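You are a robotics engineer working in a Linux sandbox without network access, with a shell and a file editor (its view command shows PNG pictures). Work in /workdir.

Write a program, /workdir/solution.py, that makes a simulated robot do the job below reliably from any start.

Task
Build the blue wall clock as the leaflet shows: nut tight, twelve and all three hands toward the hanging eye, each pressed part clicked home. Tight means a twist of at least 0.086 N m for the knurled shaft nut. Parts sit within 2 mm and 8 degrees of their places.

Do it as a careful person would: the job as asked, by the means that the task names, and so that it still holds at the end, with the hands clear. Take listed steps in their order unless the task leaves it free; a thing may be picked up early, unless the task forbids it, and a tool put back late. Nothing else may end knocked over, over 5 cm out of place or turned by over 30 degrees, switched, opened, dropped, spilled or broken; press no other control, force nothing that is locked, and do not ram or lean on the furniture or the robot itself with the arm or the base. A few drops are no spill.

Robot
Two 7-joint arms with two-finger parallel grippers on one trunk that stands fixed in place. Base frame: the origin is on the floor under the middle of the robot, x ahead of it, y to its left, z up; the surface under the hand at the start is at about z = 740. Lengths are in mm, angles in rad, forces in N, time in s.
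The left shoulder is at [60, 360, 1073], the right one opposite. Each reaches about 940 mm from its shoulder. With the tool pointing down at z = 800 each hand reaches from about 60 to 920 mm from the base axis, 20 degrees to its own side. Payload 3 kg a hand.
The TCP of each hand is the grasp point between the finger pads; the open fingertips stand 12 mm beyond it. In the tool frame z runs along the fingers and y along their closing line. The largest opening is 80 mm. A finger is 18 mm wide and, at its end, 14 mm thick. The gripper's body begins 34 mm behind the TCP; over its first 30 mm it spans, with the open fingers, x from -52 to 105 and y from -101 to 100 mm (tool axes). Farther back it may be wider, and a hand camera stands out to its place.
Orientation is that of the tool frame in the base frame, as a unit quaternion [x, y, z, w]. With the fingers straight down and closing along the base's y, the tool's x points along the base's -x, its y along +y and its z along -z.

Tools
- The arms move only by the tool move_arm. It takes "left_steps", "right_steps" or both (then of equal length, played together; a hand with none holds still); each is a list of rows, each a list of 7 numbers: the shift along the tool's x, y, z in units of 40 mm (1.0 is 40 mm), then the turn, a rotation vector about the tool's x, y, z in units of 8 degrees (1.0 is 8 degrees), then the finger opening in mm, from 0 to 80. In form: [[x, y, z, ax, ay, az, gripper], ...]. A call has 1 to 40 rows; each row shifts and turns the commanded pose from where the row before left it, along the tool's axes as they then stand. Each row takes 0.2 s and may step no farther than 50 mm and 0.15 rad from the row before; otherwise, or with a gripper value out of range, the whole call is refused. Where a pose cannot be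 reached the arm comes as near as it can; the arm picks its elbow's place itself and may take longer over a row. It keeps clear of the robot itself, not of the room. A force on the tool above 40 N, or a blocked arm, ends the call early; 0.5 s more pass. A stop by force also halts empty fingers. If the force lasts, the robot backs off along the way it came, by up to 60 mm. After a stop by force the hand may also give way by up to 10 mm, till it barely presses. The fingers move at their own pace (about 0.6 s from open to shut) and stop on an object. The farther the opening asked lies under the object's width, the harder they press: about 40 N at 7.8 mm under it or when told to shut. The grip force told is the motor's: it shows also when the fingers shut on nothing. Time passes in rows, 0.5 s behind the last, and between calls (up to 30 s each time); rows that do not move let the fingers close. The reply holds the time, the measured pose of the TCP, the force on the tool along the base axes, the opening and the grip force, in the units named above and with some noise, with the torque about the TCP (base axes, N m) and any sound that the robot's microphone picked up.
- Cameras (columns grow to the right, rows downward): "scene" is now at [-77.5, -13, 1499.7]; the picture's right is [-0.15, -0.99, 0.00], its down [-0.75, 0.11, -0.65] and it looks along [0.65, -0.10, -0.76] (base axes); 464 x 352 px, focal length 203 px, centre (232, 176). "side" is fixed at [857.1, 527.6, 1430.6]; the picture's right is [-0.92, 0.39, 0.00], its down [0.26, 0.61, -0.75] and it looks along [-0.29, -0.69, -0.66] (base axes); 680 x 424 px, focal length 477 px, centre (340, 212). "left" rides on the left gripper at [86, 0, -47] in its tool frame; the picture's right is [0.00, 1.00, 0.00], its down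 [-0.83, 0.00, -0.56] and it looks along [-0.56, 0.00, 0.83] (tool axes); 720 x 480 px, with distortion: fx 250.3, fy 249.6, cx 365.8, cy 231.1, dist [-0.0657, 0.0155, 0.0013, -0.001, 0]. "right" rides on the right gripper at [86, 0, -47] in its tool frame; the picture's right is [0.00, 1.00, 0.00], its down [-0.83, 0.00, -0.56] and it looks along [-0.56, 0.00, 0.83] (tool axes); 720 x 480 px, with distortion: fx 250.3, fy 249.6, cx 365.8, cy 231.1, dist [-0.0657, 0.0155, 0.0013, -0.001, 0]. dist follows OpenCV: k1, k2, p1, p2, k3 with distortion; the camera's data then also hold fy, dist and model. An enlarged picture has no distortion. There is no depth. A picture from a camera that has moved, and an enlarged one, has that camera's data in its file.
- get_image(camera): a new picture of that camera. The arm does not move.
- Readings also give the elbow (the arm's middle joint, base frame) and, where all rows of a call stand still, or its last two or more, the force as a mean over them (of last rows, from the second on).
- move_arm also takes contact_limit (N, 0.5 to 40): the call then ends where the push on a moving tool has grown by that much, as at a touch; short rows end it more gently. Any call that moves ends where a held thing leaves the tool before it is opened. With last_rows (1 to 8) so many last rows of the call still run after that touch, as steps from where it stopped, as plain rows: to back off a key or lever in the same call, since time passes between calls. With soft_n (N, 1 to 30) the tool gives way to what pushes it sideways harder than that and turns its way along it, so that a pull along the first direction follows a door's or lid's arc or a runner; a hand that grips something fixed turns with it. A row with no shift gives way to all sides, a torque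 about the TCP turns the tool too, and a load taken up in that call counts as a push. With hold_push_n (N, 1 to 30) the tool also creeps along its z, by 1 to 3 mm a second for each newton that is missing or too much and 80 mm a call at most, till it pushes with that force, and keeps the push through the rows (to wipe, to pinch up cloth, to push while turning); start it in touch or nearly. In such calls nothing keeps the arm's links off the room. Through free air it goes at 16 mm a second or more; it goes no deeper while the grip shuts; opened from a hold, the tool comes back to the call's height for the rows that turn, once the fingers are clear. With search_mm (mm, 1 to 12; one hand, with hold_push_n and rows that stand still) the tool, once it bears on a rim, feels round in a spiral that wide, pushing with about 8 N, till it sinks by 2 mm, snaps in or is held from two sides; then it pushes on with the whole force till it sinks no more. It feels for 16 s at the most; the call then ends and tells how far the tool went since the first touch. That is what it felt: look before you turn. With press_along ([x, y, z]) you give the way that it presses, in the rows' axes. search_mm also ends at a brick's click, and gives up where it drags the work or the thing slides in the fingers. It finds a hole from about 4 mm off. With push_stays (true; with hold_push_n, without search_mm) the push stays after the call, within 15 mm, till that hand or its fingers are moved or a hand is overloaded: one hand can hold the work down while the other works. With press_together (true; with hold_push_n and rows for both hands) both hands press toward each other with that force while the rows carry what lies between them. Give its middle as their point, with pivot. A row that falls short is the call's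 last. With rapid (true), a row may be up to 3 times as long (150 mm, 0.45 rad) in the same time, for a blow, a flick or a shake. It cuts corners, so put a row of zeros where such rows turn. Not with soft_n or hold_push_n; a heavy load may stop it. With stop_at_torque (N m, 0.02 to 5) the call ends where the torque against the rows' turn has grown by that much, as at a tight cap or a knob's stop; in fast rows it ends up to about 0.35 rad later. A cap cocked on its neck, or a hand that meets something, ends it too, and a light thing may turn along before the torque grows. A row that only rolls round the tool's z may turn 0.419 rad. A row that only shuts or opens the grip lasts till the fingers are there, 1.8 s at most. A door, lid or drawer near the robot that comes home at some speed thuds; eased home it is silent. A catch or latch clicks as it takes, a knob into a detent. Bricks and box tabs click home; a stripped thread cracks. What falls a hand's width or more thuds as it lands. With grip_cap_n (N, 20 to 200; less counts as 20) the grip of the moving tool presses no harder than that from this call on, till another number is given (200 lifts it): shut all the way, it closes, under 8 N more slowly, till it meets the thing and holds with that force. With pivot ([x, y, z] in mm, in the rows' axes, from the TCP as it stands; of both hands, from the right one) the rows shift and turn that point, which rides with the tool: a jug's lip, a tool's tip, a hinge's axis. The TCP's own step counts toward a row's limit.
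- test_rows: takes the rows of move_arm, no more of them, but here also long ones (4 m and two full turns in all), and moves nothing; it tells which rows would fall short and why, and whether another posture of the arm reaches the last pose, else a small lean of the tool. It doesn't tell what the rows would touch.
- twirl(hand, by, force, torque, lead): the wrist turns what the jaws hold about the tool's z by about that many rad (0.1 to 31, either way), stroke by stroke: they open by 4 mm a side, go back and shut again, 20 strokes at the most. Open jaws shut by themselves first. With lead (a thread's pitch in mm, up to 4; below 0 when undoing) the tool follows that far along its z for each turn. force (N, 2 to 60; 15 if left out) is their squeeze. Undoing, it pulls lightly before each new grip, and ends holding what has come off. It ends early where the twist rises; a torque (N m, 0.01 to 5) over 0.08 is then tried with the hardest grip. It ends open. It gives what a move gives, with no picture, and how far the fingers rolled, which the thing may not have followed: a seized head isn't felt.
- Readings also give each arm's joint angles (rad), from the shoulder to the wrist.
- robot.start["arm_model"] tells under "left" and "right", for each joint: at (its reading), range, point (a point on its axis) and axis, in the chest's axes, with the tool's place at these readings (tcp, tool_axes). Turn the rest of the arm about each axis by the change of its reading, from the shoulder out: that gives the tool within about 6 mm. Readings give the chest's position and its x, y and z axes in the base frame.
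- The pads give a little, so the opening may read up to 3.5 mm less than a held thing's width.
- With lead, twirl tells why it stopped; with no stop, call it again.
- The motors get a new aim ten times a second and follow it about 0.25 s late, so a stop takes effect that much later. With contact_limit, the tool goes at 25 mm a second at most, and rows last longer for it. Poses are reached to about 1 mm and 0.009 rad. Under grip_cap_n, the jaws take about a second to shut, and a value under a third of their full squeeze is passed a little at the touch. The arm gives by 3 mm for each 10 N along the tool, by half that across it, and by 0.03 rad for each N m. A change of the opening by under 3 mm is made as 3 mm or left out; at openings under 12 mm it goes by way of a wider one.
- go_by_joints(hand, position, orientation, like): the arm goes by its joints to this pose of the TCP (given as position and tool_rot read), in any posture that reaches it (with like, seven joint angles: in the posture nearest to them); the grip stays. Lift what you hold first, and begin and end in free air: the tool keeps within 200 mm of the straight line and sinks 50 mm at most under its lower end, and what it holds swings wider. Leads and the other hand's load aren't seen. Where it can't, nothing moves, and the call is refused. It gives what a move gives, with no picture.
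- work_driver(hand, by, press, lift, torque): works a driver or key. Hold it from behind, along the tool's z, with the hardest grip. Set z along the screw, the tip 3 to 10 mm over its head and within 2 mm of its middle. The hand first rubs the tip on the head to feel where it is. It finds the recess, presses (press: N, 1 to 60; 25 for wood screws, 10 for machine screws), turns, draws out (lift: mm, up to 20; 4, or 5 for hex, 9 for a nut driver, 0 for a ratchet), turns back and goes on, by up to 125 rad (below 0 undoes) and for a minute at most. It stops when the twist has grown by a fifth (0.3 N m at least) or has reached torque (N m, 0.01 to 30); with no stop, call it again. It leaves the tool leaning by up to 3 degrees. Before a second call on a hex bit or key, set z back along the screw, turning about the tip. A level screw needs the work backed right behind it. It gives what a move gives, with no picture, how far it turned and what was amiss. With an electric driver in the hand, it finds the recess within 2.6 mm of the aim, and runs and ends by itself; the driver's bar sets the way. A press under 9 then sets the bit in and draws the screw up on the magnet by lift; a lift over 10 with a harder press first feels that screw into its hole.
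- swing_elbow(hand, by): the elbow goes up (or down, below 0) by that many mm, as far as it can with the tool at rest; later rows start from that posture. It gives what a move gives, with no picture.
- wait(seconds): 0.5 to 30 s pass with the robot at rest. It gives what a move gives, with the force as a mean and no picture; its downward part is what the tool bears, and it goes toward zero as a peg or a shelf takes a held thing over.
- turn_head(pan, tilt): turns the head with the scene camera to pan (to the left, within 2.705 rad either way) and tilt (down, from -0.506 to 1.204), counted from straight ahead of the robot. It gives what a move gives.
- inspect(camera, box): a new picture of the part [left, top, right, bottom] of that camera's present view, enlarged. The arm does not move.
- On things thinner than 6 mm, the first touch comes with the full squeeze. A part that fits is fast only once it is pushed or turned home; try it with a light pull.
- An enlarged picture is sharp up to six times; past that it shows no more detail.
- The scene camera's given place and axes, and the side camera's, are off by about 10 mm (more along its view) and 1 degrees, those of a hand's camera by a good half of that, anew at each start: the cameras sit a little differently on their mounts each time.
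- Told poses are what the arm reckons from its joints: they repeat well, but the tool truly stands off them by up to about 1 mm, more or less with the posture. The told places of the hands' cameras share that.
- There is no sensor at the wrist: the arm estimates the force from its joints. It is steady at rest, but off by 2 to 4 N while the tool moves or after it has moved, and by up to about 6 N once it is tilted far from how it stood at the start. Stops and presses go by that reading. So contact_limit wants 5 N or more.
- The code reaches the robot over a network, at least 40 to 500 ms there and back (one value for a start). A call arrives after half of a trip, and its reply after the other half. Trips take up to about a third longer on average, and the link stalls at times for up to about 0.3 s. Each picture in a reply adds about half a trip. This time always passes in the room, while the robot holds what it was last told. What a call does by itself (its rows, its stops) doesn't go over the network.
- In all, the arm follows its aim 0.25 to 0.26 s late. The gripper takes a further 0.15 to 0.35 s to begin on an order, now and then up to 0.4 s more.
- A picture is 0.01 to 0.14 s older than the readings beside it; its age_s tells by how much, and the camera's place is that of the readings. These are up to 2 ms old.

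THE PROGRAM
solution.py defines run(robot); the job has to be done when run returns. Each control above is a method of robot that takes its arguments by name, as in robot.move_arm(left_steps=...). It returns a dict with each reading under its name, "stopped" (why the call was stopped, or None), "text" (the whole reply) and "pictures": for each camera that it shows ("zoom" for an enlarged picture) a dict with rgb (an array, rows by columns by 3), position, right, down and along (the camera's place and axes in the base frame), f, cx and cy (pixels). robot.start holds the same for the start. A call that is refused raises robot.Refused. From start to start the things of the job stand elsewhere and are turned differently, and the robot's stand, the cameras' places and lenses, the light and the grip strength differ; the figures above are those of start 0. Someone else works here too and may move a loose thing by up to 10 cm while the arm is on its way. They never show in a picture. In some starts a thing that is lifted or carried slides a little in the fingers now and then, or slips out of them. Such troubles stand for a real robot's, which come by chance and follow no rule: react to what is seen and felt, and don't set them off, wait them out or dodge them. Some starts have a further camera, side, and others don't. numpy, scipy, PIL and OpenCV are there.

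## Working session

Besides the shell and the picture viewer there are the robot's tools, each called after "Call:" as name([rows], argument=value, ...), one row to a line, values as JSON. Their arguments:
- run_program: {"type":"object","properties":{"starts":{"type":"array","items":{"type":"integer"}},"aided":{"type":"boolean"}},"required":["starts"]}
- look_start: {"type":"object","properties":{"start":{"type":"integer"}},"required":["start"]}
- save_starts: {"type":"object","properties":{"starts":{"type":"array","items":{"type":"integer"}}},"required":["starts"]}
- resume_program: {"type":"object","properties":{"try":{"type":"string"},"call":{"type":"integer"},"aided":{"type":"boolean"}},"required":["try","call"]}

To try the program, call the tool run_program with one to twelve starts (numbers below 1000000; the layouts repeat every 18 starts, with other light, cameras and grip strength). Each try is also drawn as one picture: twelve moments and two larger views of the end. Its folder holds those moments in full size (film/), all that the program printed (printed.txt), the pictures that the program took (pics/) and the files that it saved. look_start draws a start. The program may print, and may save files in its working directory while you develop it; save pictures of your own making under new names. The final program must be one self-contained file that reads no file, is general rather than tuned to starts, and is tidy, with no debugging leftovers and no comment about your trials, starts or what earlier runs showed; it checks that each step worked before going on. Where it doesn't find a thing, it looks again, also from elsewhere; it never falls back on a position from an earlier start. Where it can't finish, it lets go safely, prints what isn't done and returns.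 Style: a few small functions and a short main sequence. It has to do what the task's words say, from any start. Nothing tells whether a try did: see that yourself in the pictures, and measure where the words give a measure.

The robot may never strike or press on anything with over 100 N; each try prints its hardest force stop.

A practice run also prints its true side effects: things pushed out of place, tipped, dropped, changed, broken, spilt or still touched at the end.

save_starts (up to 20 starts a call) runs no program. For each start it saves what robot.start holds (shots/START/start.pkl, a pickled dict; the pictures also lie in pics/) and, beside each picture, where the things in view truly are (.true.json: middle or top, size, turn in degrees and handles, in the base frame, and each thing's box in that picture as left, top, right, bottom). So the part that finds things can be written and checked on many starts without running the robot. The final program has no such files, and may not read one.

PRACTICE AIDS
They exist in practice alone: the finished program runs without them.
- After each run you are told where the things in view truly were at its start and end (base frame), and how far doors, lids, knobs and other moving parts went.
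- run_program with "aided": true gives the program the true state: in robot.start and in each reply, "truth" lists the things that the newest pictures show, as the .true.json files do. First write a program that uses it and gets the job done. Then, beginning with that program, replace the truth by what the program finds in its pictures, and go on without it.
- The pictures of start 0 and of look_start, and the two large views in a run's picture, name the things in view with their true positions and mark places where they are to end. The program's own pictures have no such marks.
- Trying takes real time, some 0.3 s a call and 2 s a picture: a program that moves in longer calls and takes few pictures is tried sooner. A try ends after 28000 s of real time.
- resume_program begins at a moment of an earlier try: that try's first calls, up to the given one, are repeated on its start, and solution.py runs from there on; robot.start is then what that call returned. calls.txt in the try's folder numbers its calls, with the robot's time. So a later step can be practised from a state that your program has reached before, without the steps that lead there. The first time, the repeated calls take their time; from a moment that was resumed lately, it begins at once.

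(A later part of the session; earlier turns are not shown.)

```bash
cd /workdir; cat src/c_models.py src/c_parts.py src/d_arm.py
```

```text
# ---------------------------------------------------------------- the things' shapes

EYE = 85.5


def fingers(opening):
    """The edges of both fingers, in the tool's frame."""
    one = placed(pose(y=opening / 2), np.vstack([
        line((8.95, 9.43, -6), (8.75, 9.5, 9.6), DARK), line((9.2, 14.18, -6), (8.7, 14.3, 9.6), LIGHT, 2),
        line((6.9, 9, 10.83), (5.85, 0.5, 11.38), DARK), line((-8.7, 8.03, -6.37), (9, 8.03, -6.37), DARK, 1.2),
        line((-8.7, 0, -5.86), (-8.7, 8, -6.06), DARK), line((8.3, 23.58, -18), (9.8, 15.18, -6), DARK, 2)]))
    return lambda eye: np.vstack([one, one * [1, -1, 1, -1, 1, -1, 1, 1, 1]])


def block(left, right, front, back, bottom, top, eye, colour, gap):
    """The outline of an upright box: the foot of each side that faces the eye, else its top."""
    corners = [(left, front), (right, front), (right, back), (left, back), (left, front)]
    faces = eye[1] < front, eye[0] > right, eye[1] > back, eye[0] < left
    return np.vstack([line((*a, bottom if seen else top), (*b, bottom if seen else top), colour, gap)
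                      for a, b, seen in zip(corners, corners[1:], faces)])


def behind_wall(edges, eye, radius, top):
    """Leaves out the edges that a round wall hides."""
    share = ((top - edges[:, 2:3]) / (eye[2] - edges[:, 2:3])).clip(0, 1)
    return edges[norm(edges[:, :2] + share * (eye[:2] - edges[:, :2]), axis=1) < radius - 0.5]


def case_outside(eye):
    return np.vstack([circle(67.9, 23, ANY, 30, middle=bearing(eye) + 180, span=200),
                      circle(10.9, 21.5, GOLD, 20, (0, EYE), 90, 240)])


def case_edges(eye):
    ribs = [(-31.6, -28.6, -27, 27), (28.6, 31.6, -27, 27), (-27, 27, -31.6, -28.6), (-27, -9, 28.6, 31.6),
            (9, 27, 28.6, 31.6)]
    inside = np.vstack([mirrored(circle(2.13, 22, DARK, 8, (38.1, 38.15))),
                        *(block(*rib, 5.7, 11.9, eye, LIGHT, 5) for rib in ribs)])
    return np.vstack([case_outside(eye), circle(62.2, 23, DARK, 40), behind_wall(inside, eye, 62.2, 23)])


def movement_edges(eye):
    arm = [(3.98, 0.91), (0.91, 0.91), (0.91, 3.98)]
    plus = [(20.83 + x * c - y * s, -3.81 + x * s + y * c) for c, s in ((1, 0), (0, 1), (-1, 0), (0, -1))
            for x, y in arm]
    minus = [(-24.48, -4.49), (-18.61, -4.49), (-18.61, -1.69), (-24.48, -1.69)]
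    return np.vstack([
        outline(plus, 17.5, LIGHT), outline(minus, 17.5, LIGHT, 0.7),
        line((-7, 16.68, 17.5), (-1, 16.68, 17.5), LIGHT), line((1, 16.68, 17.5), (7, 16.68, 17.5), LIGHT),
        line((-2.46, 20, 17.5), (-2.46, 26, 17.5), LIGHT), line((-4.44, 24, 17.5), (-4.44, 20, 17.5), LIGHT),
        circle(4, 17.5, GOLD, 10, middle=bearing(eye), span=160),
        outline([(-27.8, -10.85), (27.8, -10.85), (27.8, 27.8), (-27.8, 27.8)], 17.5, ANY, 6)])


def battery_edges(eye):
    """Its x axis runs toward the yellow plus end."""
    near = math.atan2(eye[2], eye[1])
    half = math.acos(min(1.0, 7.1 / math.hypot(eye[1], eye[2])))
    side = lambda x, a: (x, 7.1 * math.cos(near + a), 7.1 * math.sin(near + a))
    ring = lambda x, colour, seen=True: placed(pose(x, yaw=90, roll=90), circle(
        6.95, 0, colour, 16, middle=math.degrees(near) + (0 if seen else 180), span=120))
    sleeves = (-24, 8.9, GREEN), (8.9, 23, GOLD)
    flanks = [line(side(b, -half), side(a, -half), colour, 2) for a, b, colour in sleeves]
    flanks += [line(side(a, half), side(b, half), colour, 2) for a, b, colour in sleeves]
    return np.vstack([*flanks, ring(8.9, (0.9, 0.4, -0.1)), ring(-25, ANY, eye[0] > -25), ring(23.8, ANY, eye[0] < 23.8)])


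def rubber_edges(eye):
    hole = circle(4.55, 1.7, np.negative(RED), 10, middle=bearing(eye), span=140)
    return np.vstack([disc(10.9, 0, 1.7, eye, RED), hole])


def brass_edges(eye):
    return np.vstack([disc(9.85, 0, 1.2, eye, ANY), circle(4.6, 1.2, ANY, 10, middle=bearing(eye), span=140)])


def turned_edges(eye, radii, heights):
    """What shows of a round body that has these radii at these heights."""
    edges = np.vstack([circle(r, z, ANY, round(4 + 4 * r)) for r, z in zip(radii, heights)])
    if norm(eye[:2]) > 0.3 * abs(eye[2]):
        flanks = np.vstack([line((r, 0, low), (r, 0, high))
                            for r, next_r, low, high in zip(radii, radii[1:], heights, heights[1:]) if r == next_r])
        edges = np.vstack([edges, placed(pose(yaw=bearing(eye) + 90), mirrored(flanks))])
    rays = edges[:, None, :3] + np.outer(np.arange(0.5, 12, 0.5), eye / norm(eye))
    hidden = norm(rays[..., :2], axis=-1) < np.interp(rays[..., 2], heights, radii, 0, 0) - 0.05
    return edges[~hidden.any(1)]


def nut_edges(eye):
    if abs(eye[2]) < 0.45 * norm(eye[:2]):
        return turned_edges(eye, (8.6, 8.6), (0, 5.5))
    face = 5.5 * (eye[2] > 0)
    return np.vstack([circle(8.6, face, ANY, 16, middle=bearing(eye) + 180, span=150), circle(4.3, face, ANY, 20)])


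def dial_edges(eye):
    """Its origin lies in the face."""
    tick = outline([(-1.08, 49.33), (1.08, 49.33), (1.08, 57.13), (-1.08, 57.13)], 0, LIGHT, 2)
    ring = np.vstack([circle(5.15, 0, LIGHT, 8, (0, 51.08), -90, 220), circle(1.8, 0, DARK, 6, (0, 51.08))])
    marks = [placed(pose(yaw=30 * hour), tick if hour % 3 else ring) for hour in range(12)]
    for x, y in ((18.7, 32), (-2.8, 37), (-21.5, 32.3), (-15.7, 32.3), (-35, 18.7)):
        marks += [line((x + 0.8, y - 2.5, 0), (x + 0.8, y + 2.5, 0), LIGHT, 1.2),
                  line((x - 0.8, y + 1.5, 0), (x - 0.8, y - 2.5, 0), LIGHT, 1.2)]
    return np.vstack([behind_wall(np.vstack(marks), eye, 63.7, 20.25), circle(62.1, 20.25, DARK, 24),
                      circle(63.7, 20.25, ANY, 12, middle=bearing(eye) + 180, span=160)])


def stud_edges(eye):
    """Its origin lies in the middle of its head."""
    return turned_edges(eye, (0.8, 1.73, 1.73, 5.5, 5.5, 4.3), (-8.05, -7.1, -2.82, -2.8, 1.62, 2.85))


def hand_edges(radius, height, bore, blade, colour):
    """A hand with its origin 1.4 mm over its hub's foot; blade is the right half of its outline.

    Its bore widens toward the foot, and a narrow one is closed at the top.
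    """
    def edges(eye):
        above = eye[2] > 0
        inside = np.multiply(colour, 1 if above else -1)
        far, near, face = (-1.4, height - 1.4, -0.6) if above else (height - 1.4, -1.4, -1.4)
        half = np.vstack([line((*a, face), (*b, face), inside, 3) for a, b in zip(blade, blade[1:])])
        mouth = circle(bore, near, ANY, 12 * (bore > 1)) if above else circle(bore + 0.9, near, ANY, 12)
        return np.vstack([disc(radius, far, near, eye, inside), mouth, mirrored(half)])

    return edges


short_edges = hand_edges(6.05, 2.75, 2.8, [(2.82, 9), (4.08, 25.1), (0, 35.1)], PALE)
long_edges = hand_edges(5.34, 2.8, 1.92, [(2.08, 9), (3.14, 37.5), (0, 52.6)], PALE)
sweep_edges = hand_edges(4.35, 3.5, 0.85, [(0.74, 9), (1.14, 38.2), (0, 56.8)], RED)


def bezel_edges(eye):
    lugs = np.vstack([block(a, b, -3.5, 3.5, 1.5, 13.8, eye, GOLD, 2) for a, b in ((-82.7, -68), (68, 82.7))])
    return np.vstack([circle(67.6, 12.5, GOLD, 48), circle(59.46, 13, np.negative(GOLD), 48),
                      lugs[np.abs(lugs[:, 0]) > 69]])


# ---------------------------------------------------------------- the kit

TABLE = 740.0
FACE = 25.7
HINDERED, DETOUR, OUT_OF_REACH = 2000, 20000, 50000  # what such a way of taking a part costs
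FLIP = pose(pitch=180)


@dataclasses.dataclass(eq=False)
class Grip:
    pose: np.ndarray        # of the tool, in the part's frame
    opening: float
    width: float
    leans: tuple = (0, 45)  # it serves for a part that leans by so much
    then: object = None     # the grip with which the other hand takes the part over
    fits: bool = True       # whether the part can be built in with it
    shut: float = 0.0       # the opening asked while it holds
    cost: float = 0.0


def grips(places, opening, width, **rest):
    """Grips at places (x, y, z, yaw of the tool), each with the hand either way round."""
    return [Grip(tool_down(place[:3], place[3] + turn), opening, width, **rest) for place in places for turn in (0, 180)]


def stud_grips():
    """A fallen stud goes from hand to hand, held by head and pin in turn."""
    by_head = grips([(0, -4.5, 9.15, 90)], 22, 8.9, leans=(0, 12))
    by_pin = [Grip(FLIP @ tool_down((x, 0, 15.8), 0), 14, 1.7, (150, 181), grip, cost=abs(x))
              for x in (0, -5.5, 5.5) for grip in by_head]
    across = [Grip(pose(pitch=-80) @ tool_down((7.3, 0, 8.5), 180), 20, 8.9, (12, 150), grip) for grip in by_pin[:2]]
    return by_head + by_pin + across


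def hand_grips(height, hub, blade):
    """A hand that lies on its face is taken over by its blade and laid down the right way up."""
    by_hub = grips([(0, 0, height, 90)], 24, hub)
    by_blade = grips([(0, 22.5, 7.6, 90)], 20, blade, fits=False, shut=max(0.0, blade - 1.1))
    return by_hub + [Grip(FLIP @ first.pose, 24, hub, (135, 181), then) for first, then in zip(by_hub, by_blade)]


def on_wall(radius, z, angles):
    return [(*carry(pose(yaw=angle), (radius, 0, z)), angle + 90) for angle in angles]


@dataclasses.dataclass(eq=False)
class Part:
    name: str
    edges: object
    patches: list
    rest: float             # height of its origin over the table where it lies ready
    top: float              # height of its patches over its origin
    grips: list
    seat: np.ndarray        # its pose in the finished clock's case
    hover: float = 0.0      # so far over its seat it is clear of everything
    rim: float = 0.0        # no higher over its seat it has entered
    push: tuple = ()        # where on it the fingertips press it home, and their opening
    period: int = 360       # turned by so much it is the same; 0 if it is round
    vague: bool = False     # little of it shows how it is turned
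    margin: float = 58.0    # the room that it, or what it lies on, takes on the table
    squeeze: float = 200.0
    soft: float = 0.0       # the fingers may squash it by so much more than usual
    tight: bool = False     # it is felt into its seat and pressed home in the fingers
    clicks: bool = True
    rolls: bool = False
    swivels: bool = False   # it is held by its shaft, about which it may turn far
    drags: bool = True      # it can be drawn along under the fingertips
    lies: tuple = tuple(leans(14))  # how else than level it may come to lie
    doubt: float = 0.0      # it may lie so much higher or lower than thought, and then also aslant
    view: View = None       # the picture that it was found in
    pose: np.ndarray = None
    source: np.ndarray = None
    stand: np.ndarray = None
    astray: bool = False    # it has fallen or been moved, and may lie among other things
    inside: bool = False
    home: bool = False      # it has clicked, or been screwed on
    missed: list = dataclasses.field(default_factory=list)  # the tool's poses that failed to take it

    def __post_init__(self):
        self.grips += [dataclasses.replace(grip, then=None, fits=False, cost=DETOUR) for grip in self.grips if grip.then]
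        self.flips = any(lean_of(lie) > 150 for lie in self.lies)
        self.outline = np.vstack([self.edges(np.array([0.0, -1.0, z])) for z in (300, -300)[:1 + self.flips]])[:, :3]
        self.size = norm(self.outline[:, :2], axis=1).max()
        self.twins = [pose(yaw=angle) for angle in range(0, 360, self.period or 15)]

    def middle(self, m):
        """Where on the table its middle is at a pose; that of a hand lies on its blade."""
        return carry(m, (0, 20 * self.tight, 0))[:2]

    def distance(self, point):
        """How far beside the part a point lies."""
        hull = cv2.convexHull(carry(self.pose, self.outline)[:, :2].astype(np.float32))
        return -cv2.pointPolygonTest(hull, (float(point[0]), float(point[1])), True)

    def ways_in(self, frame):
        """The poses in which it is right in a clock at this pose."""
        return [frame @ self.seat @ twin for twin in self.twins[:1 if self.seat[:2, 3].any() else None]]

    def grip_at(self, m, grip):
        """The tool's pose for a grip; a small round part is taken from straight above even if it leans."""
        return m @ grip.pose if self.period else upright(m @ grip.pose, m[:3, 3])

    def fit_grips(self):
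        """The grips that serve for it as it lies."""
        return [grip for grip in self.grips if grip.leans[0] <= lean_of(self.pose) < grip.leans[1]]

    def failures_at(self, tool):
        """How often the fingers have failed at about this pose."""
        return sum((norm((tool - m)[:2, 3]) < 6) * (tool[:3, 1] @ m[:3, 1]) ** 8 for m in self.missed)

    def variants(self, m, eye, depth, pitch):
        """How it may lie otherwise than at a pose: higher or lower along a line of sight, or aslant."""
        ray = carry(inv(m), eye) / (eye[2] - m[2, 3])
        lies = [pose()] + [inv(m) @ level(m) @ lie for lie in (pose(), *self.lies) if self.doubt]
        rises = [rise for rise in around(depth, pitch) if rise >= 0 or m[2, 3] + rise > TABLE - 5]
        return [pose(*rise * ray) @ lie for rise in rises for lie in lies]

    def patience(self):
        return 3 * len(self.lies) if self.doubt > 10 else 0

    def slack(self, side=2.0):
        """How far a fit may move it: along x, y and z, and about these."""
        spread, tilt = self.doubt / 5, 5 * bool(self.doubt)
        return side + spread, side + spread, 1.5 + spread, tilt, tilt, max(tilt, 2 * bool(self.period))


def kit():
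    """The parts in the leaflet's order."""
    ring = dict(rest=19.5, period=0, clicks=False)
    washer = dict(ring, top=1, squeeze=20, lies=leans(18, 36))
    on_edge = [pose(yaw=way, pitch=90) for way in range(0, 180, 20)]
    slants = [end @ pose(pitch=slant) for end in (pose(), pose(-16.1, yaw=180)) for slant in range(-30, 31, 10)]
    hand = dict(rest=21.2, top=-0.6, rim=2.4, tight=True,
                lies=leans(14) + [pose(roll=-3.5) @ FLIP, pose(pitch=90), pose(pitch=-90)])
    fallen = [pose(yaw=way, pitch=lean) for lean in (49, 90, 135) for way in range(0, 360, 20)] + [FLIP]
    return [
        Part('case', case_edges, [Patch(BROWN, 64)], 0, 14, grips(on_wall(65, 25, (0, -90, 180)), 18, 4.4), np.eye(4),
             margin=90),
        Part('movement', movement_edges,
             [Patch(BLACK, 27), Patch(WHITE, 4, 0, (0, 21), (0, 33)), Patch(WHITE, 3, 0, (21, -4)),
              Patch(WHITE, 2.5, 0, (-21.5, -3))], 0, 17, grips([(0, 0, 30, 0), (0, 0, 30, 90)], 24, 6.7),
             pose(z=4.3), hover=11, rim=3.5, push=((0, 0, 17.5), 13), margin=45, swivels=True, drags=False),
        Part('battery', battery_edges, [Patch(LEAF, 6, 0, (-19, 0), (3, 0)), Patch(BRASS, 6.5, 0, (16.5, 0))], 11, 3,
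             grips([(15.5, 0, 9, 0), (-15.5, 0, 9, 0)], 24, 12.9)
             + grips([(0, 3, 11, 90), (0, -3, 11, 90)], 62, 49, cost=38),
             pose(0, -18.2, 12.6), hover=20, rim=14.5, push=((0, -2.3, 7), 0), margin=30, rolls=True,
             drags=False, lies=slants, doubt=6, astray=True),
        Part('rubber washer', rubber_edges, [Patch(SCARLET, 10.5, 4.5)], grips=grips([(0, 0, 6.5, 0)], 30, 20.7),
             seat=pose(z=21.8), hover=22, rim=12.5, soft=3, push=((0, 0, 1.7), 11), drags=False, **washer),
        Part('dial', dial_edges, [Patch(BLUE, 62)], 14, 8,
             grips(on_wall(62.9, 21.25, [a for a in range(0, 360, 30) if a % 90]), 14, 1.2), pose(z=FACE),
             hover=19, rim=2.5, push=((0, 0, 0), 24), margin=66, clicks=False, drags=False),
        Part('brass washer', brass_edges, [Patch(SHINY, 9.5, 4.5)], grips=grips([(0, 0, 7.1, 0)], 30, 18.6),
             seat=pose(z=FACE + 0.2), hover=18, rim=8.6, push=((0, 0, 1.2), 11), **washer),
        Part('nut', nut_edges, [Patch(WHITE, 8.5, 4.3)], top=5, grips=grips([(0, 0, 10, 0)], 28, 16.3),
             seat=pose(z=FACE + 0.8), hover=17.5, rim=6.3, lies=leans(18, 36) + on_edge, **ring),
        *(Part(f'stud at {hour}', stud_edges, [Patch(SHINY, 4.5)], 24.15, 2.85, stud_grips(),
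               pose(yaw=-30 * hour) @ pose(0, 51.05, FACE + 2.85), hover=8, rim=3.3, push=((0, -4.5, 2.85), 0), period=0,
               lies=fallen)
          for hour in (12, 3, 6, 9)),
        Part('short hand', short_edges, [Patch(WHITE, 3.5, 0, (0, 7), (0, 28)), Patch(WHITE, 6, 2.5)],
             grips=hand_grips(10.0, 10.4, 6.9), seat=pose(z=FACE + 9.2), hover=11.5, push=((0, 0, 1.1), 7.5), **hand),
        Part('long hand', long_edges, [Patch(WHITE, 2.6, 0, (0, 7), (0, 46)), Patch(WHITE, 5.3, 2)],
             grips=hand_grips(10.3, 8.9, 5.1), seat=pose(z=FACE + 12.5), hover=8.5, push=((0, 0, 1.1), 5.5), **hand),
        Part('sweep hand', sweep_edges, [Patch(SCARLET, 1.3, 0, (0, 6), (0, 48)), Patch(SCARLET, 4.3)],
             grips=hand_grips(10.5, 7.4, 0.6), seat=pose(z=FACE + 16.7), hover=5, push=((0, 0, 1.9), 0), **hand),
        Part('bezel', bezel_edges, [Patch(SHINY, 67, 60)], 0.5, 12, [Grip(tool_down((78.5, 0, 15), 180), 20, 7.4)],
             pose(z=FACE + 9.2), hover=15, rim=5, push=((0, 0, 13), 60), period=180, margin=84,
             vague=True, drags=False, lies=leans(14, 28))]


# ---------------------------------------------------------------- the arms

CAMERA = pose(86.2, 0, -47.4, pitch=-34.27) @ pose(yaw=90)
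REACH = 790.0
CRAMPED = 302.0
TIP = 12.0
MEETING = 540.0, 0.0, TABLE + 185


class Ear:
    """Counts the clicks that are still owed: a snap pays one, and a catch that pops open owes one more."""

    def __init__(self):
        self.owed, self.snapped = 0, False

    def hear(self, reply):
        for sound in re.findall('snap|click|pop', ' '.join(re.findall('heard.*', reply['text']))):
            self.owed = self.owed + 1 if sound == 'pop' else max(0, self.owed - 1)
            self.snapped |= sound != 'pop'
        return reply


class Arm:
    """One arm with its hand camera; grasp is the pose of what it holds, in the tool's frame."""

    def __init__(self, robot, side, ear):
        self.robot, self.side, self.ear = robot, side, ear
        self.hand = 1 if side == 'left' else -1
        self.shoulder = np.array([60.0, 360.0 * self.hand])
        self.other = None
        self.lens = robot.start['pictures'][side]
        self.mount = CAMERA
        self.posture = list(robot.start[f'{side}_joint angles'])
        self.aside = tool_down((420, 520 * self.hand, TABLE + 340), 0)
        self.opening = 80.0
        self.grasp, self.hold, self.held_width = None, None, 0.0
        self.read(robot.start)

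    def read(self, reply):
        get = lambda name: np.array(reply[f'{self.side}_{name}'], float)
        self.tool = pose(*get('position'))
        self.tool[:3, :3] = Rotation.from_quat(get('tool_rot')).as_matrix()
        self.force, self.width = get('force'), float(get('gripper_width'))
        return self.ear.hear(reply)

    def play(self, rows, **options):
        """Tells whether the rows ran to their end."""
        rows = [[*map(float, row), self.opening] for row in rows]
        reply = self.read(self.robot.move_arm(**{f'{self.side}_steps': rows}, **options))
        if self.grasp is not None and (not self.holds() or 'left the tool' in reply['text']):
            raise Missing('it has left the fingers')
        return not reply['stopped']

    def move(self, *goals, step=40.0, **options):
        """Moves through the goals in rows of at most a step; tells whether it went all the way."""
        rows = []
        for here, goal in zip((self.tool, *goals), goals):
            shift = goal[:3, 3] - here[:3, 3]
            turn = Rotation.from_matrix(here[:3, :3].T @ goal[:3, :3]).as_rotvec()
            n = max(1, math.ceil(norm(shift) / step), math.ceil(norm(turn) / 0.14))
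            for k in range(n):
                axes = here[:3, :3] @ Rotation.from_rotvec(turn * k / n).as_matrix()
                rows.append(np.r_[shift @ axes / n / 40, np.degrees(turn) / n / 8])
        return all(self.play(rows[first:first + 40], **options) for first in range(0, len(rows), 40))

    def stay(self, seconds, **options):
        self.play(np.zeros((round(seconds / 0.2), 6)), **options)

    def lift(self, height, step=25.0):
        self.move(raised(self.tool, height), step=step)

    def lower(self, depth, step=1.5, limit=6):
        """Goes down till it touches something."""
        return not self.move(raised(self.tool, -depth), step=step, contact_limit=limit)

    def span(self, m):
        return norm(m[:2, 3] - self.shoulder)

    def twist(self, m):
        """The wrist's angle at a pose of the tool; the arms are mirror images."""
        return wrap(self.hand * (yaw_of(m) - bearing(m[:3, 3], self.shoulder)) + 45) - 45

    def pointing_down(self, point, twist):
        return tool_down(point, self.hand * twist + bearing(point, self.shoulder))

    def effort(self, m):
        """How awkward a pose of the tool is; it should not lean to the side where the hand is long."""
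        twist, span = self.twist(m), self.span(m)
        strain = 0.02 * span + max(0, span - 740, 3 * (CRAMPED - 15 - span)) + 0.1 * abs(twist) + 150 * (m[2, 0] < -0.1)
        return strain + OUT_OF_REACH * (not (250 < span < REACH and -205 < twist < 115))

    def near(self, m, reach=REACH - 15):
        """The pose nearest to this one that is well within reach."""
        return pose(*(m[:2, 3] - self.shoulder) * (np.clip(self.span(m), CRAMPED, reach) / self.span(m) - 1)) @ m

    def travel(self, goal, height=TABLE + 100):
        """Goes up, across and down to a goal, turning the wrist the way it has room."""
        height = max(height, min(self.tool[2, 3], goal[2, 3]))
        ends = [np.r_[m[:2, 3], max(height, m[2, 3]), self.twist(m)] for m in (self.tool, goal)]
        way = [self.near(self.pointing_down(p[:3], p[3]), REACH) for p in np.linspace(*ends, 4)]
        if norm(ends[0] - ends[1]) < 60:
            way = [way[0], way[-1]]
        if not self.move(*way[int(self.tool[2, 3] > height - 1):], goal, step=45) or norm((self.tool - goal)[:3, 3]) > 15:
            self.unwind()
            raise Trouble(f'the {self.side} arm did not get through')

    def park(self):
        self.travel(self.aside, TABLE + 220)

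    def unwind(self):
        """Goes aside by the joints, back into the posture that the arm began in."""
        self.lift(max(0.0, MEETING[2] - self.tool[2, 3]))
        with contextlib.suppress(self.robot.Refused):
            self.read(self.robot.go_by_joints(hand=self.side, position=self.aside[:3, 3].tolist(),
                                              orientation=[0, 1, 0, 0], like=self.posture))

    def stand_by(self):
        """The pose from which the hand meets the other."""
        return tool_down(np.add(MEETING, (0, 170 * self.hand, 0)), -90 * self.hand)

    def settle(self, goal, point=(0, 0, 0)):
        """Corrects till a point of the tool is where it would be at the goal."""
        for _ in range(3):
            miss = carry(goal, point) - carry(self.tool, point)
            if np.abs(miss).max() < 0.6:
                break
            self.move(pose(*0.8 * miss * (np.abs(miss) > 0.5)) @ self.tool)

    def grip(self, opening, **options):
        self.opening = min(80.0, float(opening))
        self.stay(0.6 if opening else 1.0, **options)

    def take(self, part, grip):
        """Shuts the fingers on a part."""
        self.grip(grip.shut, grip_cap_n=part.squeeze)
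        self.stay(0.6)
        tolerance = 0.8 + 0.07 * grip.width
        if not -tolerance - part.soft < self.width - grip.width < tolerance:
            raise Trouble('the fingers did not close on it')
        self.grasp, self.hold, self.held_width = inv(self.tool) @ part.pose, grip, self.width

    def holds(self):
        return self.grasp is not None and -max(0.6, 0.6 * self.held_width) < self.width - self.held_width < 2.5

    def press(self):
        """Presses down ever harder, giving way sideways, till a snap has been heard or the arm stops."""
        inward = (self.shoulder - self.tool[:2, 3]) / self.span(self.tool)
        for _ in range(15):
            depth = 2.3 if self.force[2] < 31 else 7.0
            give = 0.15 * self.force[:2] + 0.12 * depth * inward
            if self.ear.snapped or not self.move(pose(*give, -depth) @ self.tool, step=2.5):
                break

    def ease(self):
        """Takes the load off the tool."""
        self.stay(0.2)
        for _ in range(3):
            if self.force[2] > 4:
                self.move(pose(*0.15 * self.force[:2], 0.3 * self.force[2]) @ self.tool, step=4)

    def release(self, gap=6.0):
        self.grasp = None
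        self.ease()
        self.grip(self.width + gap)
        self.lift(35)

    def look(self, points, margin):
        """An enlarged picture of some points and so many mm around them."""
        q = carry(inv(self.tool @ self.mount), points)
        slopes = q[:, :2] / q[:, 2:].clip(20)
        k1, k2 = self.lens['dist'][:2]
        r2 = (slopes ** 2).sum(1, keepdims=True).clip(0, 3)
        uv = self.lens['f'] * slopes * (1 + k1 * r2 + k2 * r2 ** 2) + [self.lens['cx'], self.lens['cy']]
        low, high = uv.min(0).clip(0, [720, 480]), uv.max(0).clip(0, [720, 480])
        half = (high - low) / 2 + margin * self.lens['f'] / q[:, 2].clip(20).mean()
        half = np.array([1.5, 1.0]) * np.clip(max(half / [1.5, 1.0]), 30, 240)
        centre = ((low + high) / 2).clip(half, [720, 480] - half)
        return self.picture(np.r_[centre - half, centre + half])

    def picture(self, box=(0, 0, 720, 480)):
        zoom = self.ear.hear(self.robot.inspect(camera=self.side, box=[round(v) for v in box]))['pictures']['zoom']
        axes = Rotation.from_matrix(np.c_[zoom['right'], zoom['down'], zoom['along']]).as_matrix()
        self.tool = self.tool.copy()
        self.tool[:3, :3] = axes @ CAMERA[:3, :3].T
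        return zoom

    def view(self, picture):
        return View(picture, self.tool, self.mount, self.width)

    def calibrate(self):
        """Finds the camera's true place on the hand from pictures of the fingers."""
        sights = []
        for opening in (16, 50, 80):
            self.grip(opening)
            self.stay(0.2)
            picture = self.picture([250 - opening, 250 - opening / 8, 470 + opening, 420 + opening * 0.7])
            sights.append((View(picture, np.eye(4), CAMERA), fingers(self.width)))
        rough, _ = locate(sights[1:2], np.eye(4), (14, 14, 18), (3, 3, 3, 0.5, 0.5, 0.5), step=2)
        found, agree = fit(sights, rough, (3, 3, 3, 1, 1, 1), 1.5)
        self.mount = inv(found) @ CAMERA
        return agree > 0.6
```

```bash
cd /workdir; diff -r src_029 src_030; cat lg.sh; W=150 ./lg.sh 030_713 620 780 | cut -c1-170
```

```text
diff -r src_029/c_parts.py src_030/c_parts.py
37c37
< def hand_grips(hub, blade):
---
> def hand_grips(height, hub, blade):
39c39
<     by_hub = grips([(0, 0, 10.6, 90)], 24, hub)
---
>     by_hub = grips([(0, 0, height, 90)], 24, hub)
67a68
>     swivels: bool = False   # it is held by its shaft, about which it may turn far
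143c144
<              pose(z=4.3), hover=11, rim=3.5, push=((0, 0, 17.5), 13), margin=45, drags=False),
---
>              pose(z=4.3), hover=11, rim=3.5, push=((0, 0, 17.5), 13), margin=45, swivels=True, drags=False),
163c164
<              grips=hand_grips(10.4, 6.9), seat=pose(z=FACE + 9.2), hover=11.5, push=((0, 0, 1.1), 7.5), **hand),
---
>              grips=hand_grips(10.0, 10.4, 6.9), seat=pose(z=FACE + 9.2), hover=11.5, push=((0, 0, 1.1), 7.5), **hand),
165c166
<              grips=hand_grips(8.9, 5.1), seat=pose(z=FACE + 12.5), hover=8.5, push=((0, 0, 1.1), 5.5), **hand),
---
>              grips=hand_grips(10.3, 8.9, 5.1), seat=pose(z=FACE + 12.5), hover=8.5, push=((0, 0, 1.1), 5.5), **hand),
167c168
<              grips=hand_grips(7.4, 0.6), seat=pose(z=FACE + 16.7), hover=5, push=((0, 0, 1.9), 0), **hand),
---
>              grips=hand_grips(10.5, 7.4, 0.6), seat=pose(z=FACE + 16.7), hover=5, push=((0, 0, 1.9), 0), **hand),
diff -r src_029/e_bench.py src_030/e_bench.py
43a44
>         swings += [pose(yaw=turn) for turn in around(24, 3) if turn and part.swivels]
#!/bin/bash
# lg.sh RUN FROMCALL TOCALL
awk -v a=$2 -v b=${3:-99999} '{ if (match($0,/#[0-9]+/)) n=substr($0,RSTART+1,RLENGTH-1)+0; if (n>=a && n<=b) print }' runs/${1/_/_start}/log.txt | sed -E 's/ Mz [-0-9.]*//; '"${Q:+#}"'s/ Q[-0-9.,]*//
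 s/stopped in row ([0-9]+) \((left|right) hand\): the force on the tool changed by as much as was asked; the commanded pose is now the measured one/TOUCH/; s/; the commanded pose is now the measured one//; s/ moved \[/ d[/; s/ [0-9.]+s$//; s/ +\| *$//; s/([0-9]\.[0-9])0 /\1 /g; s/ t[0-9.]+ / /; s/ -?0\.[0-4] -?0\.[0-4]\]/]/g' | cut -c1-${W:-200}
  #620 l [716.6 79.8 789.7 | 3.6] w9.0/0 g40 F 0.2 4.4 9.7
  #621 l [716.5 80.1 788.7 | 3.6] w9.0/0 g39 F 1.7 3.2 12.5  | heard: snap
   off after press [0.47 0.34 -0.37 | 0.5 0.6 0.5]
  #622 l [716.5 80.1 788.7 | 3.6] w9.0/0 g38 F 1.8 3.1 12.4
  #623 l [716.5 80.1 788.7 | 3.6] w9.0/0 g39 F 5.4 1.0 5.0
  #624 l [716.5 80.1 788.7 | 3.6] w9.0/0 g39 F 3.6 1.2 4.4
  #625 l [716.5 80.2 788.8 | 3.4] w9.0/0 g39 F 3.0 -1.4 1.0
  #626 l [716.5 80.8 788.4 | 3.4] w15.0/15 g0 F 2.4 0.0 0.3
  #627 l [716.0 81.0 823.3 | 3.4] w15.0/15 g0 F 0.8 1.6 -1.5
==== #627 fasten long hand clock [716.45 80.58 740.42 | -86.3]
==== #627 height_in_seat long hand clock [716.45 80.58 740.42 | -86.3]
see#628 see_clock dial [716.38 80.56 765.94 | -86.2] q0.73 d[0.02 -0.07 -0.18 | 0.0]
see#629 height_in_seat long hand [716.39 80.33 778.47 | -86.0] q0.86 d[0.23 -0.0 -1.17 | 0.2]
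   check z 0.03
   owed long hand 0
==== #629 build_in sweep hand clock [716.38 80.56 740.24 | -86.2]
==== #629 draw_nearer  clock [716.38 80.56 740.24 | -86.2]
  #630 l [760.1 81.4 879.0 | -0.0] w15.0/15 g0 F 0.7 0.3 -1.6
see#631 see_clock dial [716.32 80.71 765.83 | -86.3] q0.77 d[-0.16 -0.05 -0.11 | -0.0]
==== #631 grab dial clock [716.32 80.71 740.13 | -86.3]
  #632 l [755.7 60.7 879.4 | -26.3] w15.0/14 g0 F 1.9 1.8 -0.4
see#633 sight_up dial [716.42 80.27 766.21 | -86.3] q0.8 d[0.45 0.07 0.38 | -0.0]
  #634 l [688.2 24.4 812.7 | -26.2] w15.0/14 g0 F 0.3 0.5 -0.1
see#635 sight_up dial [716.34 80.89 767.81 | -86.3] q0.71 d[-0.63 -0.04 1.6 | 0.0]
  #636 l [688.4 24.0 800.7 | -26.2] w15.0/14 g0 F 0.3 1.0 0.8
  #637 l [688.3 24.2 801.7 | -26.2] w15.0/14 g0 F 0.2 1.2 0.3
  #638 l [688.9 24.1 789.6 | -26.2] w15.0/14 g0 F 0.0 0.6 0.3 contact=8
  #639 l [688.8 24.0 789.8 | -26.1] w1.2/0 g39 F -0.3 0.1 0.4 grip_ca=200.0
  #640 l [688.8 24.0 789.8 | -26.1] w1.2/0 g39 F -0.2 0.3 0.5
   grabbed [716.28 80.83 767.85 | -86.3] cost 29 left
  #641 l [658.6 4.2 789.7 | -26.3] w1.2/0 g39 F 2.3 3.1 0.7 contact=15
  #642 l [658.6 4.2 789.7 | -26.3] w1.2/0 g39 F 2.4 2.1 1.0
  #643 l [658.6 4.2 789.7 | -26.3] w6.4/7 g0 F 2.2 1.6 0.9
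  #644 l [658.5 4.3 824.4 | -26.3] w6.4/7 g0 F 0.9 0.7 -0.4
  #645 l [420.1 521.7 1078.3 | -0.1] w6.4/7 g0 F 0.9 0.9 -0.6
  #646 r [713.9 54.6 881.4 | 3.6] w80.0/80 g0 F 0.7 -0.4 -0.4
see#647 see_clock dial [686.74 61.0 766.03 | -86.6] q0.78 d[-0.02 0.39 -1.88 | -0.1]
==== #647 grab sweep hand clock [686.74 61.0 740.33 | -86.6]
  #648 r [614.0 -298.8 838.2 | 3.3] w24.0/24 g0 F 1.7 0.1 -0.1
see#649 sight_up sweep hand [536.63 -301.5 761.78 | -87.1] q0.97 d[0.47 0.71 0.37 | -0.3]
  #650 r [536.3 -300.6 796.9 | 2.7] w24.0/24 g0 F 0.8 -0.2 -0.1
see#651 sight_up sweep hand [536.57 -301.15 761.38 | -87.1] q0.94 d[-0.34 -0.04 -0.4 | -0.0]
  #652 r [536.4 -301.8 784.5 | 2.7] w24.0/24 g0 F 1.0 0.4 -0.3
  #653 r [536.4 -300.6 784.4 | 2.7] w24.0/24 g0 F 1.3 -0.1 -0.3
  #654 r [536.4 -300.6 771.5 | 2.7] w24.0/24 g0 F 1.2 0.2 -0.4 contact=8
  #655 r [536.5 -300.6 771.6 | 2.7] w7.5/0 g39 F 0.6 2.1 -0.3 grip_ca=200.0
  #656 r [536.4 -300.6 771.6 | 2.7] w7.5/0 g39 F 0.6 2.1 -0.2
   grabbed [536.7 -301.18 761.25 | -87.0] cost 51 right
hand#657 sweep hand [0.92 -0.28 -9.17 | -90.0 -0.2 5.3] q0.69 was [0.34 -0.58 -10.35 | -89.8] free [-0.82 -0.28  9.1 ]
  #658 r [536.6 -300.8 780.7 | 2.7] w7.5/0 g40 F 0.6 1.0 -0.6
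==== #658 insert sweep hand clock [686.74 61.0 740.33 | -86.6]
  #659 r [685.6 62.0 810.7 | 3.8 5.0 0.1] w7.5/0 g39 F 0.8 1.5 0.0
see#660 see_clock dial [686.27 61.08 766.39 | -86.5] q0.67 d[-0.1 -0.46 0.36 | 0.0]
hand#661 sweep hand [0.78 -0.24 -8.87 | -90.1 -0.9 5.0] q0.8 was [0.92 -0.28 -9.17 | -90.0 -0.2 5.3] free [-0.59 -0.23  8.74]
  #662 r [686.8 61.2 797.2 | 3.5 5.1 1.0] w7.5/0 g39 F 0.7 1.9 0.8
   off after settle [-0.07 0.26 5.39 | -0.1]
  #663 r [685.3 62.8 791.8 | 4.3 4.8 1.0] w7.5/0 g39 F 0.6 -2.1 8.6 hold_pu=8 search_=3 | the right tool went since the first touch: [-2.0, 2.0, 0.0]
   off after stay [-1.76 -1.09 -0.01 | 0.7]
see#664 see_clock dial [684.11 62.65 766.05 | -84.6] q0.71 d[-1.78 -2.32 -0.16 | 1.9]
  #665 r [685.3 62.9 791.8 | 4.3 4.8 1.0] w7.5/0 g39 F 0.5 -1.9 8.8
  #666 r [685.2 62.9 791.7 | 4.3 4.5 1.1] w7.5/0 g40 F 1.6 -1.5 11.4
  #667 r [685.3 62.9 791.7 | 4.3 4.5 1.1] w7.5/0 g39 F -0.1 -2.8 15.2
  #668 r [685.3 63.0 791.6 | 4.3 4.5 1.2] w7.5/0 g39 F -0.9 -1.9 18.3
  #669 r [685.4 63.0 791.6 | 4.3 4.5 1.2] w7.5/0 g39 F -2.7 -3.0 21.8
  #670 r [685.4 63.0 791.5 | 4.4 4.3 1.3] w7.5/0 g40 F -1.2 -1.8 25.9
  #671 r [685.3 63.0 791.5 | 4.4 4.1 1.4] w7.5/0 g39 F 1.0 0.1 28.1
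  #672 r [685.3 63.0 791.5 | 4.4 4.1 1.4] w7.5/0 g39 F -0.5 -1.0 31.6
  #673 r [686.6 63.1 792.0 | 4.4 4.0 1.4] w7.5/0 g39 F -1.2 0.3 5.1  | stopped in row 3 (right hand): the force on the tool passed its limit at 43 N (
   off after press [-0.19 2.68 0.35 | -1.1 0.5 1.0]
  #674 r [686.6 63.2 791.9 | 4.4 4.0 1.4] w7.5/0 g39 F -0.5 0.3 4.6
  #675 r [685.8 63.2 792.1 | 4.4 4.1 1.4] w7.5/0 g39 F 1.3 0.9 1.1
  #676 r [685.8 63.2 792.1 | 4.4 4.1 1.4] w13.5/14 g0 F 0.6 0.7 0.5
  #677 r [685.8 63.5 827.6 | 4.4 4.1 1.4] w13.5/14 g0 F 1.2 -0.1 -0.7
==== #677 fasten sweep hand clock [684.11 62.65 740.35 | -84.6]
==== #677 height_in_seat sweep hand clock [684.11 62.65 740.35 | -84.6]
see#678 see_clock dial [684.91 63.43 765.95 | -84.7] q0.72 d[-0.7 0.87 -0.09 | -0.1]
see#679 height_in_seat sweep hand [685.9 63.18 782.45 | -99.4] q0.41 d[0.35 0.96 -1.4 | -14.7]
   check z -0.20
==== #679 push sweep hand clock [684.91 63.43 740.25 | -84.7]
  #680 r [419.4 -519.5 1080.1 | -0.2] w13.5/14 g0 F 0.1 0.1 0.0
  #681 l [728.0 66.5 879.3 | 5.2] w0.0/0 g28 F 1.1 1.4 0.0
see#682 see_clock dial [684.92 63.02 766.63 | -84.6] q0.77 d[0.41 -0.02 0.67 | 0.1]
  #683 l [685.1 62.9 822.6 | 5.2] w0.0/0 g27 F 2.0 1.0 -0.7
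  #684 l [685.1 63.1 812.8 | 5.2] w0.0/0 g28 F 1.2 1.2 0.1
  #685 l [685.2 63.0 810.4 | 5.2] w0.0/0 g28 F 1.0 1.0 0.2
  #686 l [685.3 62.9 798.3 | 5.2] w0.0/0 g28 F 1.0 1.6 0.5 contact=6 | stopped in row 10 (left hand): the force on the tool changed by as much as was 
   tips after lower [0.18 0.34 2.97 | 89.8]
  #687 l [685.4 63.2 798.2 | 5.2] w0.0/0 g28 F 0.3 0.8 3.1
  #688 l [685.4 63.3 798.1 | 5.2] w0.0/0 g27 F -0.2 1.1 8.3
  #689 l [685.4 63.2 797.9 | 5.2] w0.0/0 g27 F -1.1 1.9 11.5
  #690 l [685.6 63.1 797.4 | 5.2] w0.0/0 g28 F -0.6 2.2 14.4
  #691 l [686.0 63.6 796.7 | 5.2] w1.6/0 g6 F 0.9 1.1 0.4  | stopped in row 1 (left hand): the force on the tool passed its limit at 40 N (the reading
   tips after press [-0.4 1.17 1.37 | 89.8]
  #692 l [685.8 63.4 796.3 | 5.2] w7.6/0 g29 F 0.3 0.6 -0.5
  #693 l [685.6 63.9 831.0 | 5.2] w7.6/0 g30 F 0.9 1.5 -1.0
==== #693 push sweep hand clock [684.92 63.02 740.93 | -84.6]
  #694 l [728.5 66.6 880.0 | 5.2] w7.6/0 g30 F 0.8 0.5 -0.7
see#695 see_clock dial [684.91 63.42 765.99 | -84.6] q0.77 d[-0.4 0.02 -0.63 | 0.0]
  #696 l [684.5 63.3 821.5 | 5.7] w7.6/0 g30 F 2.5 0.3 -0.3
  #697 l [684.7 63.2 812.2 | 5.7] w7.6/0 g29 F 1.3 0.4 0.0
  #698 l [684.9 63.3 809.8 | 5.7] w7.6/0 g30 F 1.0 1.3 -0.5
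  #699 l [685.0 62.8 795.9 | 5.7] w7.6/0 g30 F 0.7 1.3 2.3 contact=6
   tips after lower [0.71 0.1 1.21 | 90.3]
  #700 l [685.1 62.7 795.7 | 5.7] w7.6/0 g30 F -0.8 2.2 5.9
  #701 l [685.1 62.8 795.5 | 5.7 -0.5 -0.5] w7.6/0 g30 F 0.4 1.2 8.3
  #702 l [685.3 62.8 795.5 | 5.7 -0.5 -0.5] w7.6/0 g30 F -0.9 1.7 12.0
  #703 l [684.9 62.9 793.0 | 5.6 -0.5 -0.6] w7.6/0 g30 F 0.8 -0.6 11.3
  #704 l [685.0 62.9 792.8 | 5.6 -0.5 -0.6] w7.6/0 g29 F -2.8 0.8 16.7
  #705 l [685.0 62.9 792.8 | 5.7 -0.5 -0.6] w7.6/0 g30 F -1.7 1.2 19.9
  #706 l [685.0 62.9 792.7 | 5.7 -0.8 -0.7] w7.6/0 g30 F -0.6 1.4 23.0
  #707 l [685.1 62.9 792.6 | 5.6 -0.8 -0.7] w7.6/0 g30 F -1.9 0.5 26.0
  #708 l [685.1 63.0 792.5 | 5.7 -1.0 -0.9] w7.6/0 g29 F -2.1 1.4 31.3
  #709 l [686.3 62.9 794.3 | 5.7 -1.2 -0.9] w7.6/0 g29 F -0.2 1.9 4.3  | stopped in row 3 (left hand): the force on the tool passed its limit at 43 N 
   tips after press [0.83 1.59 -0.39 | 90.3 -1.2 -0.9]
  #710 l [686.4 62.9 794.3 | 5.7 -1.2 -0.9] w7.6/0 g30 F -0.5 2.0 5.0
  #711 l [685.8 62.9 794.4 | 5.7 -1.2 -0.9] w7.6/0 g30 F 1.6 1.4 1.6
  #712 l [686.5 63.0 828.6 | 5.7 -1.2 -0.9] w7.6/0 g29 F 1.2 1.9 -0.7
!! sweep hand: it has not clicked
==== #712 recover sweep hand clock [684.91 63.42 740.29 | -84.6]
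  #713 l [686.4 62.9 828.4 | 5.7 -1.2 -0.9] w7.6/0 g29 F 1.1 2.2 -0.6 seconds=0.6
  #714 l [686.4 62.9 828.5 | 5.7 -1.2 -0.9] w7.6/0 g30 F 1.1 2.0 -0.6
  #715 l [686.4 62.9 828.5 | 5.7 -1.2 -0.9] w13.6/14 g0 F 1.1 2.0 -0.6
  #716 l [686.2 63.0 863.3 | 5.7 -1.2 -0.9] w13.6/14 g0 F 1.6 1.2 -0.9
==== #716 fasten sweep hand clock [684.91 63.42 740.29 | -84.6]
==== #716 height_in_seat sweep hand clock [684.91 63.42 740.29 | -84.6]
see#717 see_clock dial [684.99 63.07 765.93 | -84.9] q0.76 d[0.36 0.05 -0.06 | -0.3]
see#718 height_in_seat sweep hand [685.96 63.21 781.99 | -81.0] q0.47 d[-0.05 0.98 -1.84 | 3.9]
   check z -0.64
==== #718 push sweep hand clock [684.99 63.07 740.23 | -84.9]
  #719 l [727.8 67.6 879.5 | 5.0] w0.0/0 g30 F 0.9 -0.1 -0.5
see#720 see_clock dial [685.19 62.95 765.83 | -84.9] q0.75 d[0.13 0.19 -0.1 | 0.0]
  #721 l [685.0 62.5 821.8 | 5.0] w0.0/0 g30 F 1.9 2.2 0.3
  #722 l [685.1 62.4 811.8 | 5.0] w0.0/0 g30 F 1.6 1.2 0.7
  #723 l [685.3 63.3 809.7 | 5.0] w0.0/0 g30 F 1.7 0.8 0.7
  #724 l [685.3 62.9 798.1 | 5.0] w0.0/0 g30 F 2.1 0.6 1.1 contact=6 | stopped in row 10 (left hand): the force on the tool changed by as much as was 
   tips after lower [0.04 0.1 3.57 | 89.9]
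  #725 l [685.6 62.7 798.0 | 5.0] w0.0/0 g30 F 1.8 0.6 3.9
  #726 l [685.8 62.8 797.8 | 5.0] w0.0/0 g30 F -1.3 0.8 9.7
  #727 l [685.8 62.8 797.7 | 5.0] w0.0/0 g30 F -0.2 1.0 12.2
  #728 l [686.0 62.8 797.3 | 5.0] w0.0/0 g30 F -1.6 1.8 15.6
  #729 l [685.5 63.0 796.1 | 5.0] w0.0/0 g30 F -0.5 0.3 17.3
  #730 l [685.6 63.0 796.1 | 5.0] w0.0/0 g30 F -1.4 0.7 20.8
  #731 l [685.7 63.0 796.0 | 5.0] w0.0/0 g30 F -3.3 1.9 24.6
  #732 l [685.7 63.0 796.0 | 5.0 -0.6 -0.3] w0.0/0 g30 F -2.6 2.4 27.8
  #733 l [685.7 63.0 795.9 | 5.0 -0.8 -0.4] w0.0/0 g31 F -1.7 1.2 31.9
  #734 l [687.3 62.9 794.7 | 5.0 -0.9 -0.5] w7.9/0 g31 F -0.7 0.6 8.0  | stopped in row 3 (left hand): the force on the tool passed its limit at 43 N 
   tips after press [0.35 2.28 0.17 | 89.9 -0.9 -0.5]
  #735 l [687.2 63.0 795.1 | 5.0 -1.0 -0.5] w7.6/0 g30 F 1.6 0.5 1.6
  #736 l [686.2 63.0 830.0 | 5.0 -1.0 -0.5] w7.6/0 g30 F 1.0 0.8 -1.0
==== #736 push sweep hand clock [685.19 62.95 740.13 | -84.9]
  #737 l [729.1 66.8 879.2 | 5.2] w7.6/0 g29 F 0.2 1.1 -0.3
see#738 see_clock dial [685.59 62.89 765.88 | -84.8] q0.77 d[0.1 0.39 0.05 | 0.0]
  #739 l [685.4 62.9 822.3 | 5.2] w7.6/0 g30 F 2.0 0.9 -0.4
  #740 l [685.5 62.7 811.3 | 5.2] w7.6/0 g30 F 1.5 1.8 0.1
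  #741 l [685.4 62.8 810.3 | 5.2] w7.6/0 g30 F 1.5 1.6 0.3
  #742 l [685.4 62.5 808.9 | 5.2] w7.6/0 g29 F 1.5 2.0 0.5
  #743 l [685.2 62.6 796.4 | 5.2] w7.6/0 g30 F -0.4 2.3 4.3 contact=6
   tips after lower [0.23 -0.39 1.82 | 90.0]
  #744 l [685.4 62.6 795.1 | 5.2] w7.6/0 g30 F -1.2 2.2 6.0
  #745 l [685.5 62.5 795.0 | 5.0] w7.6/0 g30 F -0.5 1.2 8.2
  #746 l [685.4 62.5 794.8 | 5.0] w7.6/0 g30 F 0.7 1.5 10.8
  #747 l [685.3 62.7 792.9 | 5.0] w7.6/0 g29 F -0.1 0.7 12.7
  #748 l [685.3 62.8 792.8 | 5.0] w7.6/0 g30 F -1.4 1.0 17.0
  #749 l [685.4 62.7 792.8 | 5.0] w7.6/0 g30 F -3.0 1.8 20.7
  #750 l [685.5 62.7 792.7 | 5.0 -0.3 -0.5] w7.6/0 g29 F -2.7 1.0 25.6
  #751 l [685.5 62.7 792.7 | 5.0 -0.4 -0.5] w7.6/0 g30 F -1.6 1.2 27.9
  #752 l [685.5 62.7 792.6 | 5.0 -0.6 -0.5] w7.6/0 g30 F -3.1 1.9 31.6
  #753 l [686.6 62.8 792.6 | 5.0 -0.7 -0.6] w7.6/0 g30 F -1.8 1.7 4.6  | stopped in row 3 (left hand): the force on the tool passed its limit at 44 N 
   tips after press [0.31 1.13 -1.98 | 89.9 -0.7 -0.6]
  #754 l [686.6 62.7 792.7 | 5.0 -0.8 -0.6] w7.6/0 g30 F -0.8 1.6 3.7
  #755 l [686.0 63.0 827.1 | 5.0 -0.8 -0.6] w7.6/0 g30 F 0.1 0.9 -0.9
!! sweep hand: it has not clicked
==== #755 recover sweep hand clock [685.59 62.89 740.18 | -84.8]
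  #756 l [686.0 62.9 827.0 | 5.0 -0.8 -0.6] w7.6/0 g29 F 0.0 0.9 -0.6 seconds=0.6
  #757 l [686.0 62.9 827.1 | 5.0 -0.8 -0.6] w7.6/0 g30 F 0.0 0.7 -0.7
  #758 l [686.0 62.9 827.1 | 5.0 -0.8 -0.6] w13.6/14 g0 F -0.1 0.9 -0.6
  #759 l [686.3 62.8 861.7 | 5.0 -0.8 -0.6] w13.6/14 g0 F 0.7 0.8 0.0
==== #759 fasten sweep hand clock [685.59 62.89 740.18 | -84.8]
==== #759 height_in_seat sweep hand clock [685.59 62.89 740.18 | -84.8]
see#760 see_clock dial [684.75 62.51 765.81 | -85.1] q0.76 d[0.31 -0.88 -0.07 | -0.3]
see#761 height_in_seat sweep hand [685.84 62.19 781.59 | -113.6] q0.67 d[0.41 1.06 -2.12 | -28.5]
   check z -0.92
==== #761 push sweep hand clock [684.75 62.51 740.11 | -85.1]
  #762 l [727.6 66.3 879.2 | 5.0] w0.0/0 g30 F 0.8 0.8 0.4
see#763 see_clock dial [684.87 62.71 765.9 | -85.2] q0.78 d[-0.19 0.14 0.09 | -0.0]
  #764 l [684.9 62.8 821.6 | 4.6] w0.0/0 g30 F 1.4 0.1 0.5
  #765 l [685.0 62.9 812.0 | 4.6] w0.0/0 g30 F 0.8 0.2 -0.2
  #766 l [685.0 63.0 810.0 | 4.6] w0.0/0 g30 F 0.8 -0.1 -0.5
  #767 l [685.7 62.3 798.0 | 4.6] w0.0/0 g30 F 0.0 1.1 4.8 contact=6
   tips after lower [0.48 0.79 3.4 | 89.8]
  #768 l [685.7 62.4 797.9 | 4.6] w0.0/0 g30 F 0.6 0.3 7.5
  #769 l [685.7 62.4 797.7 | 4.6] w0.0/0 g30 F -1.2 1.2 11.5
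  #770 l [685.8 62.4 797.6 | 4.6] w0.0/0 g31 F -2.8 1.9 14.9
  #771 l [685.6 62.5 795.9 | 4.6] w0.0/0 g31 F -2.2 2.2 17.4
  #772 l [685.6 62.5 795.9 | 4.5] w0.0/0 g30 F -2.6 1.2 19.8
  #773 l [685.6 62.5 795.8 | 4.6 -0.6 -0.4] w0.0/0 g30 F -2.7 1.9 24.5
  #774 l [685.6 62.6 795.8 | 4.5 -0.7 -0.5] w0.0/0 g30 F -1.0 0.5 27.2
  #775 l [685.7 62.6 795.7 | 4.5 -0.8 -0.5] w0.0/0 g30 F -2.8 1.4 30.6
  #776 l [685.7 62.6 795.7 | 4.5 -0.9 -0.6] w0.0/0 g31 F -1.9 1.5 34.1
  #777 l [687.4 62.1 797.1 | 4.6 -1.2 -0.7] w10.0/0 g0 F 1.9 0.7 0.3  | stopped in row 3 (left hand): the force on the tool passed its limit at 44 N (
   tips after press [0.98 2.73 2.5 | 89.8 -1.2 -0.7]
  #778 l [686.9 62.5 795.8 | 4.6 -1.2 -0.7] w7.6/0 g30 F 1.6 1.4 2.6
  #779 l [686.8 62.6 830.0 | 4.6 -1.1 -0.6] w7.6/0 g30 F 1.5 0.3 -1.8
==== #779 push sweep hand clock [684.87 62.71 740.2 | -85.2]
  #780 l [727.8 66.6 879.5 | 4.6] w7.6/0 g30 F 2.1 1.7 -0.9
```

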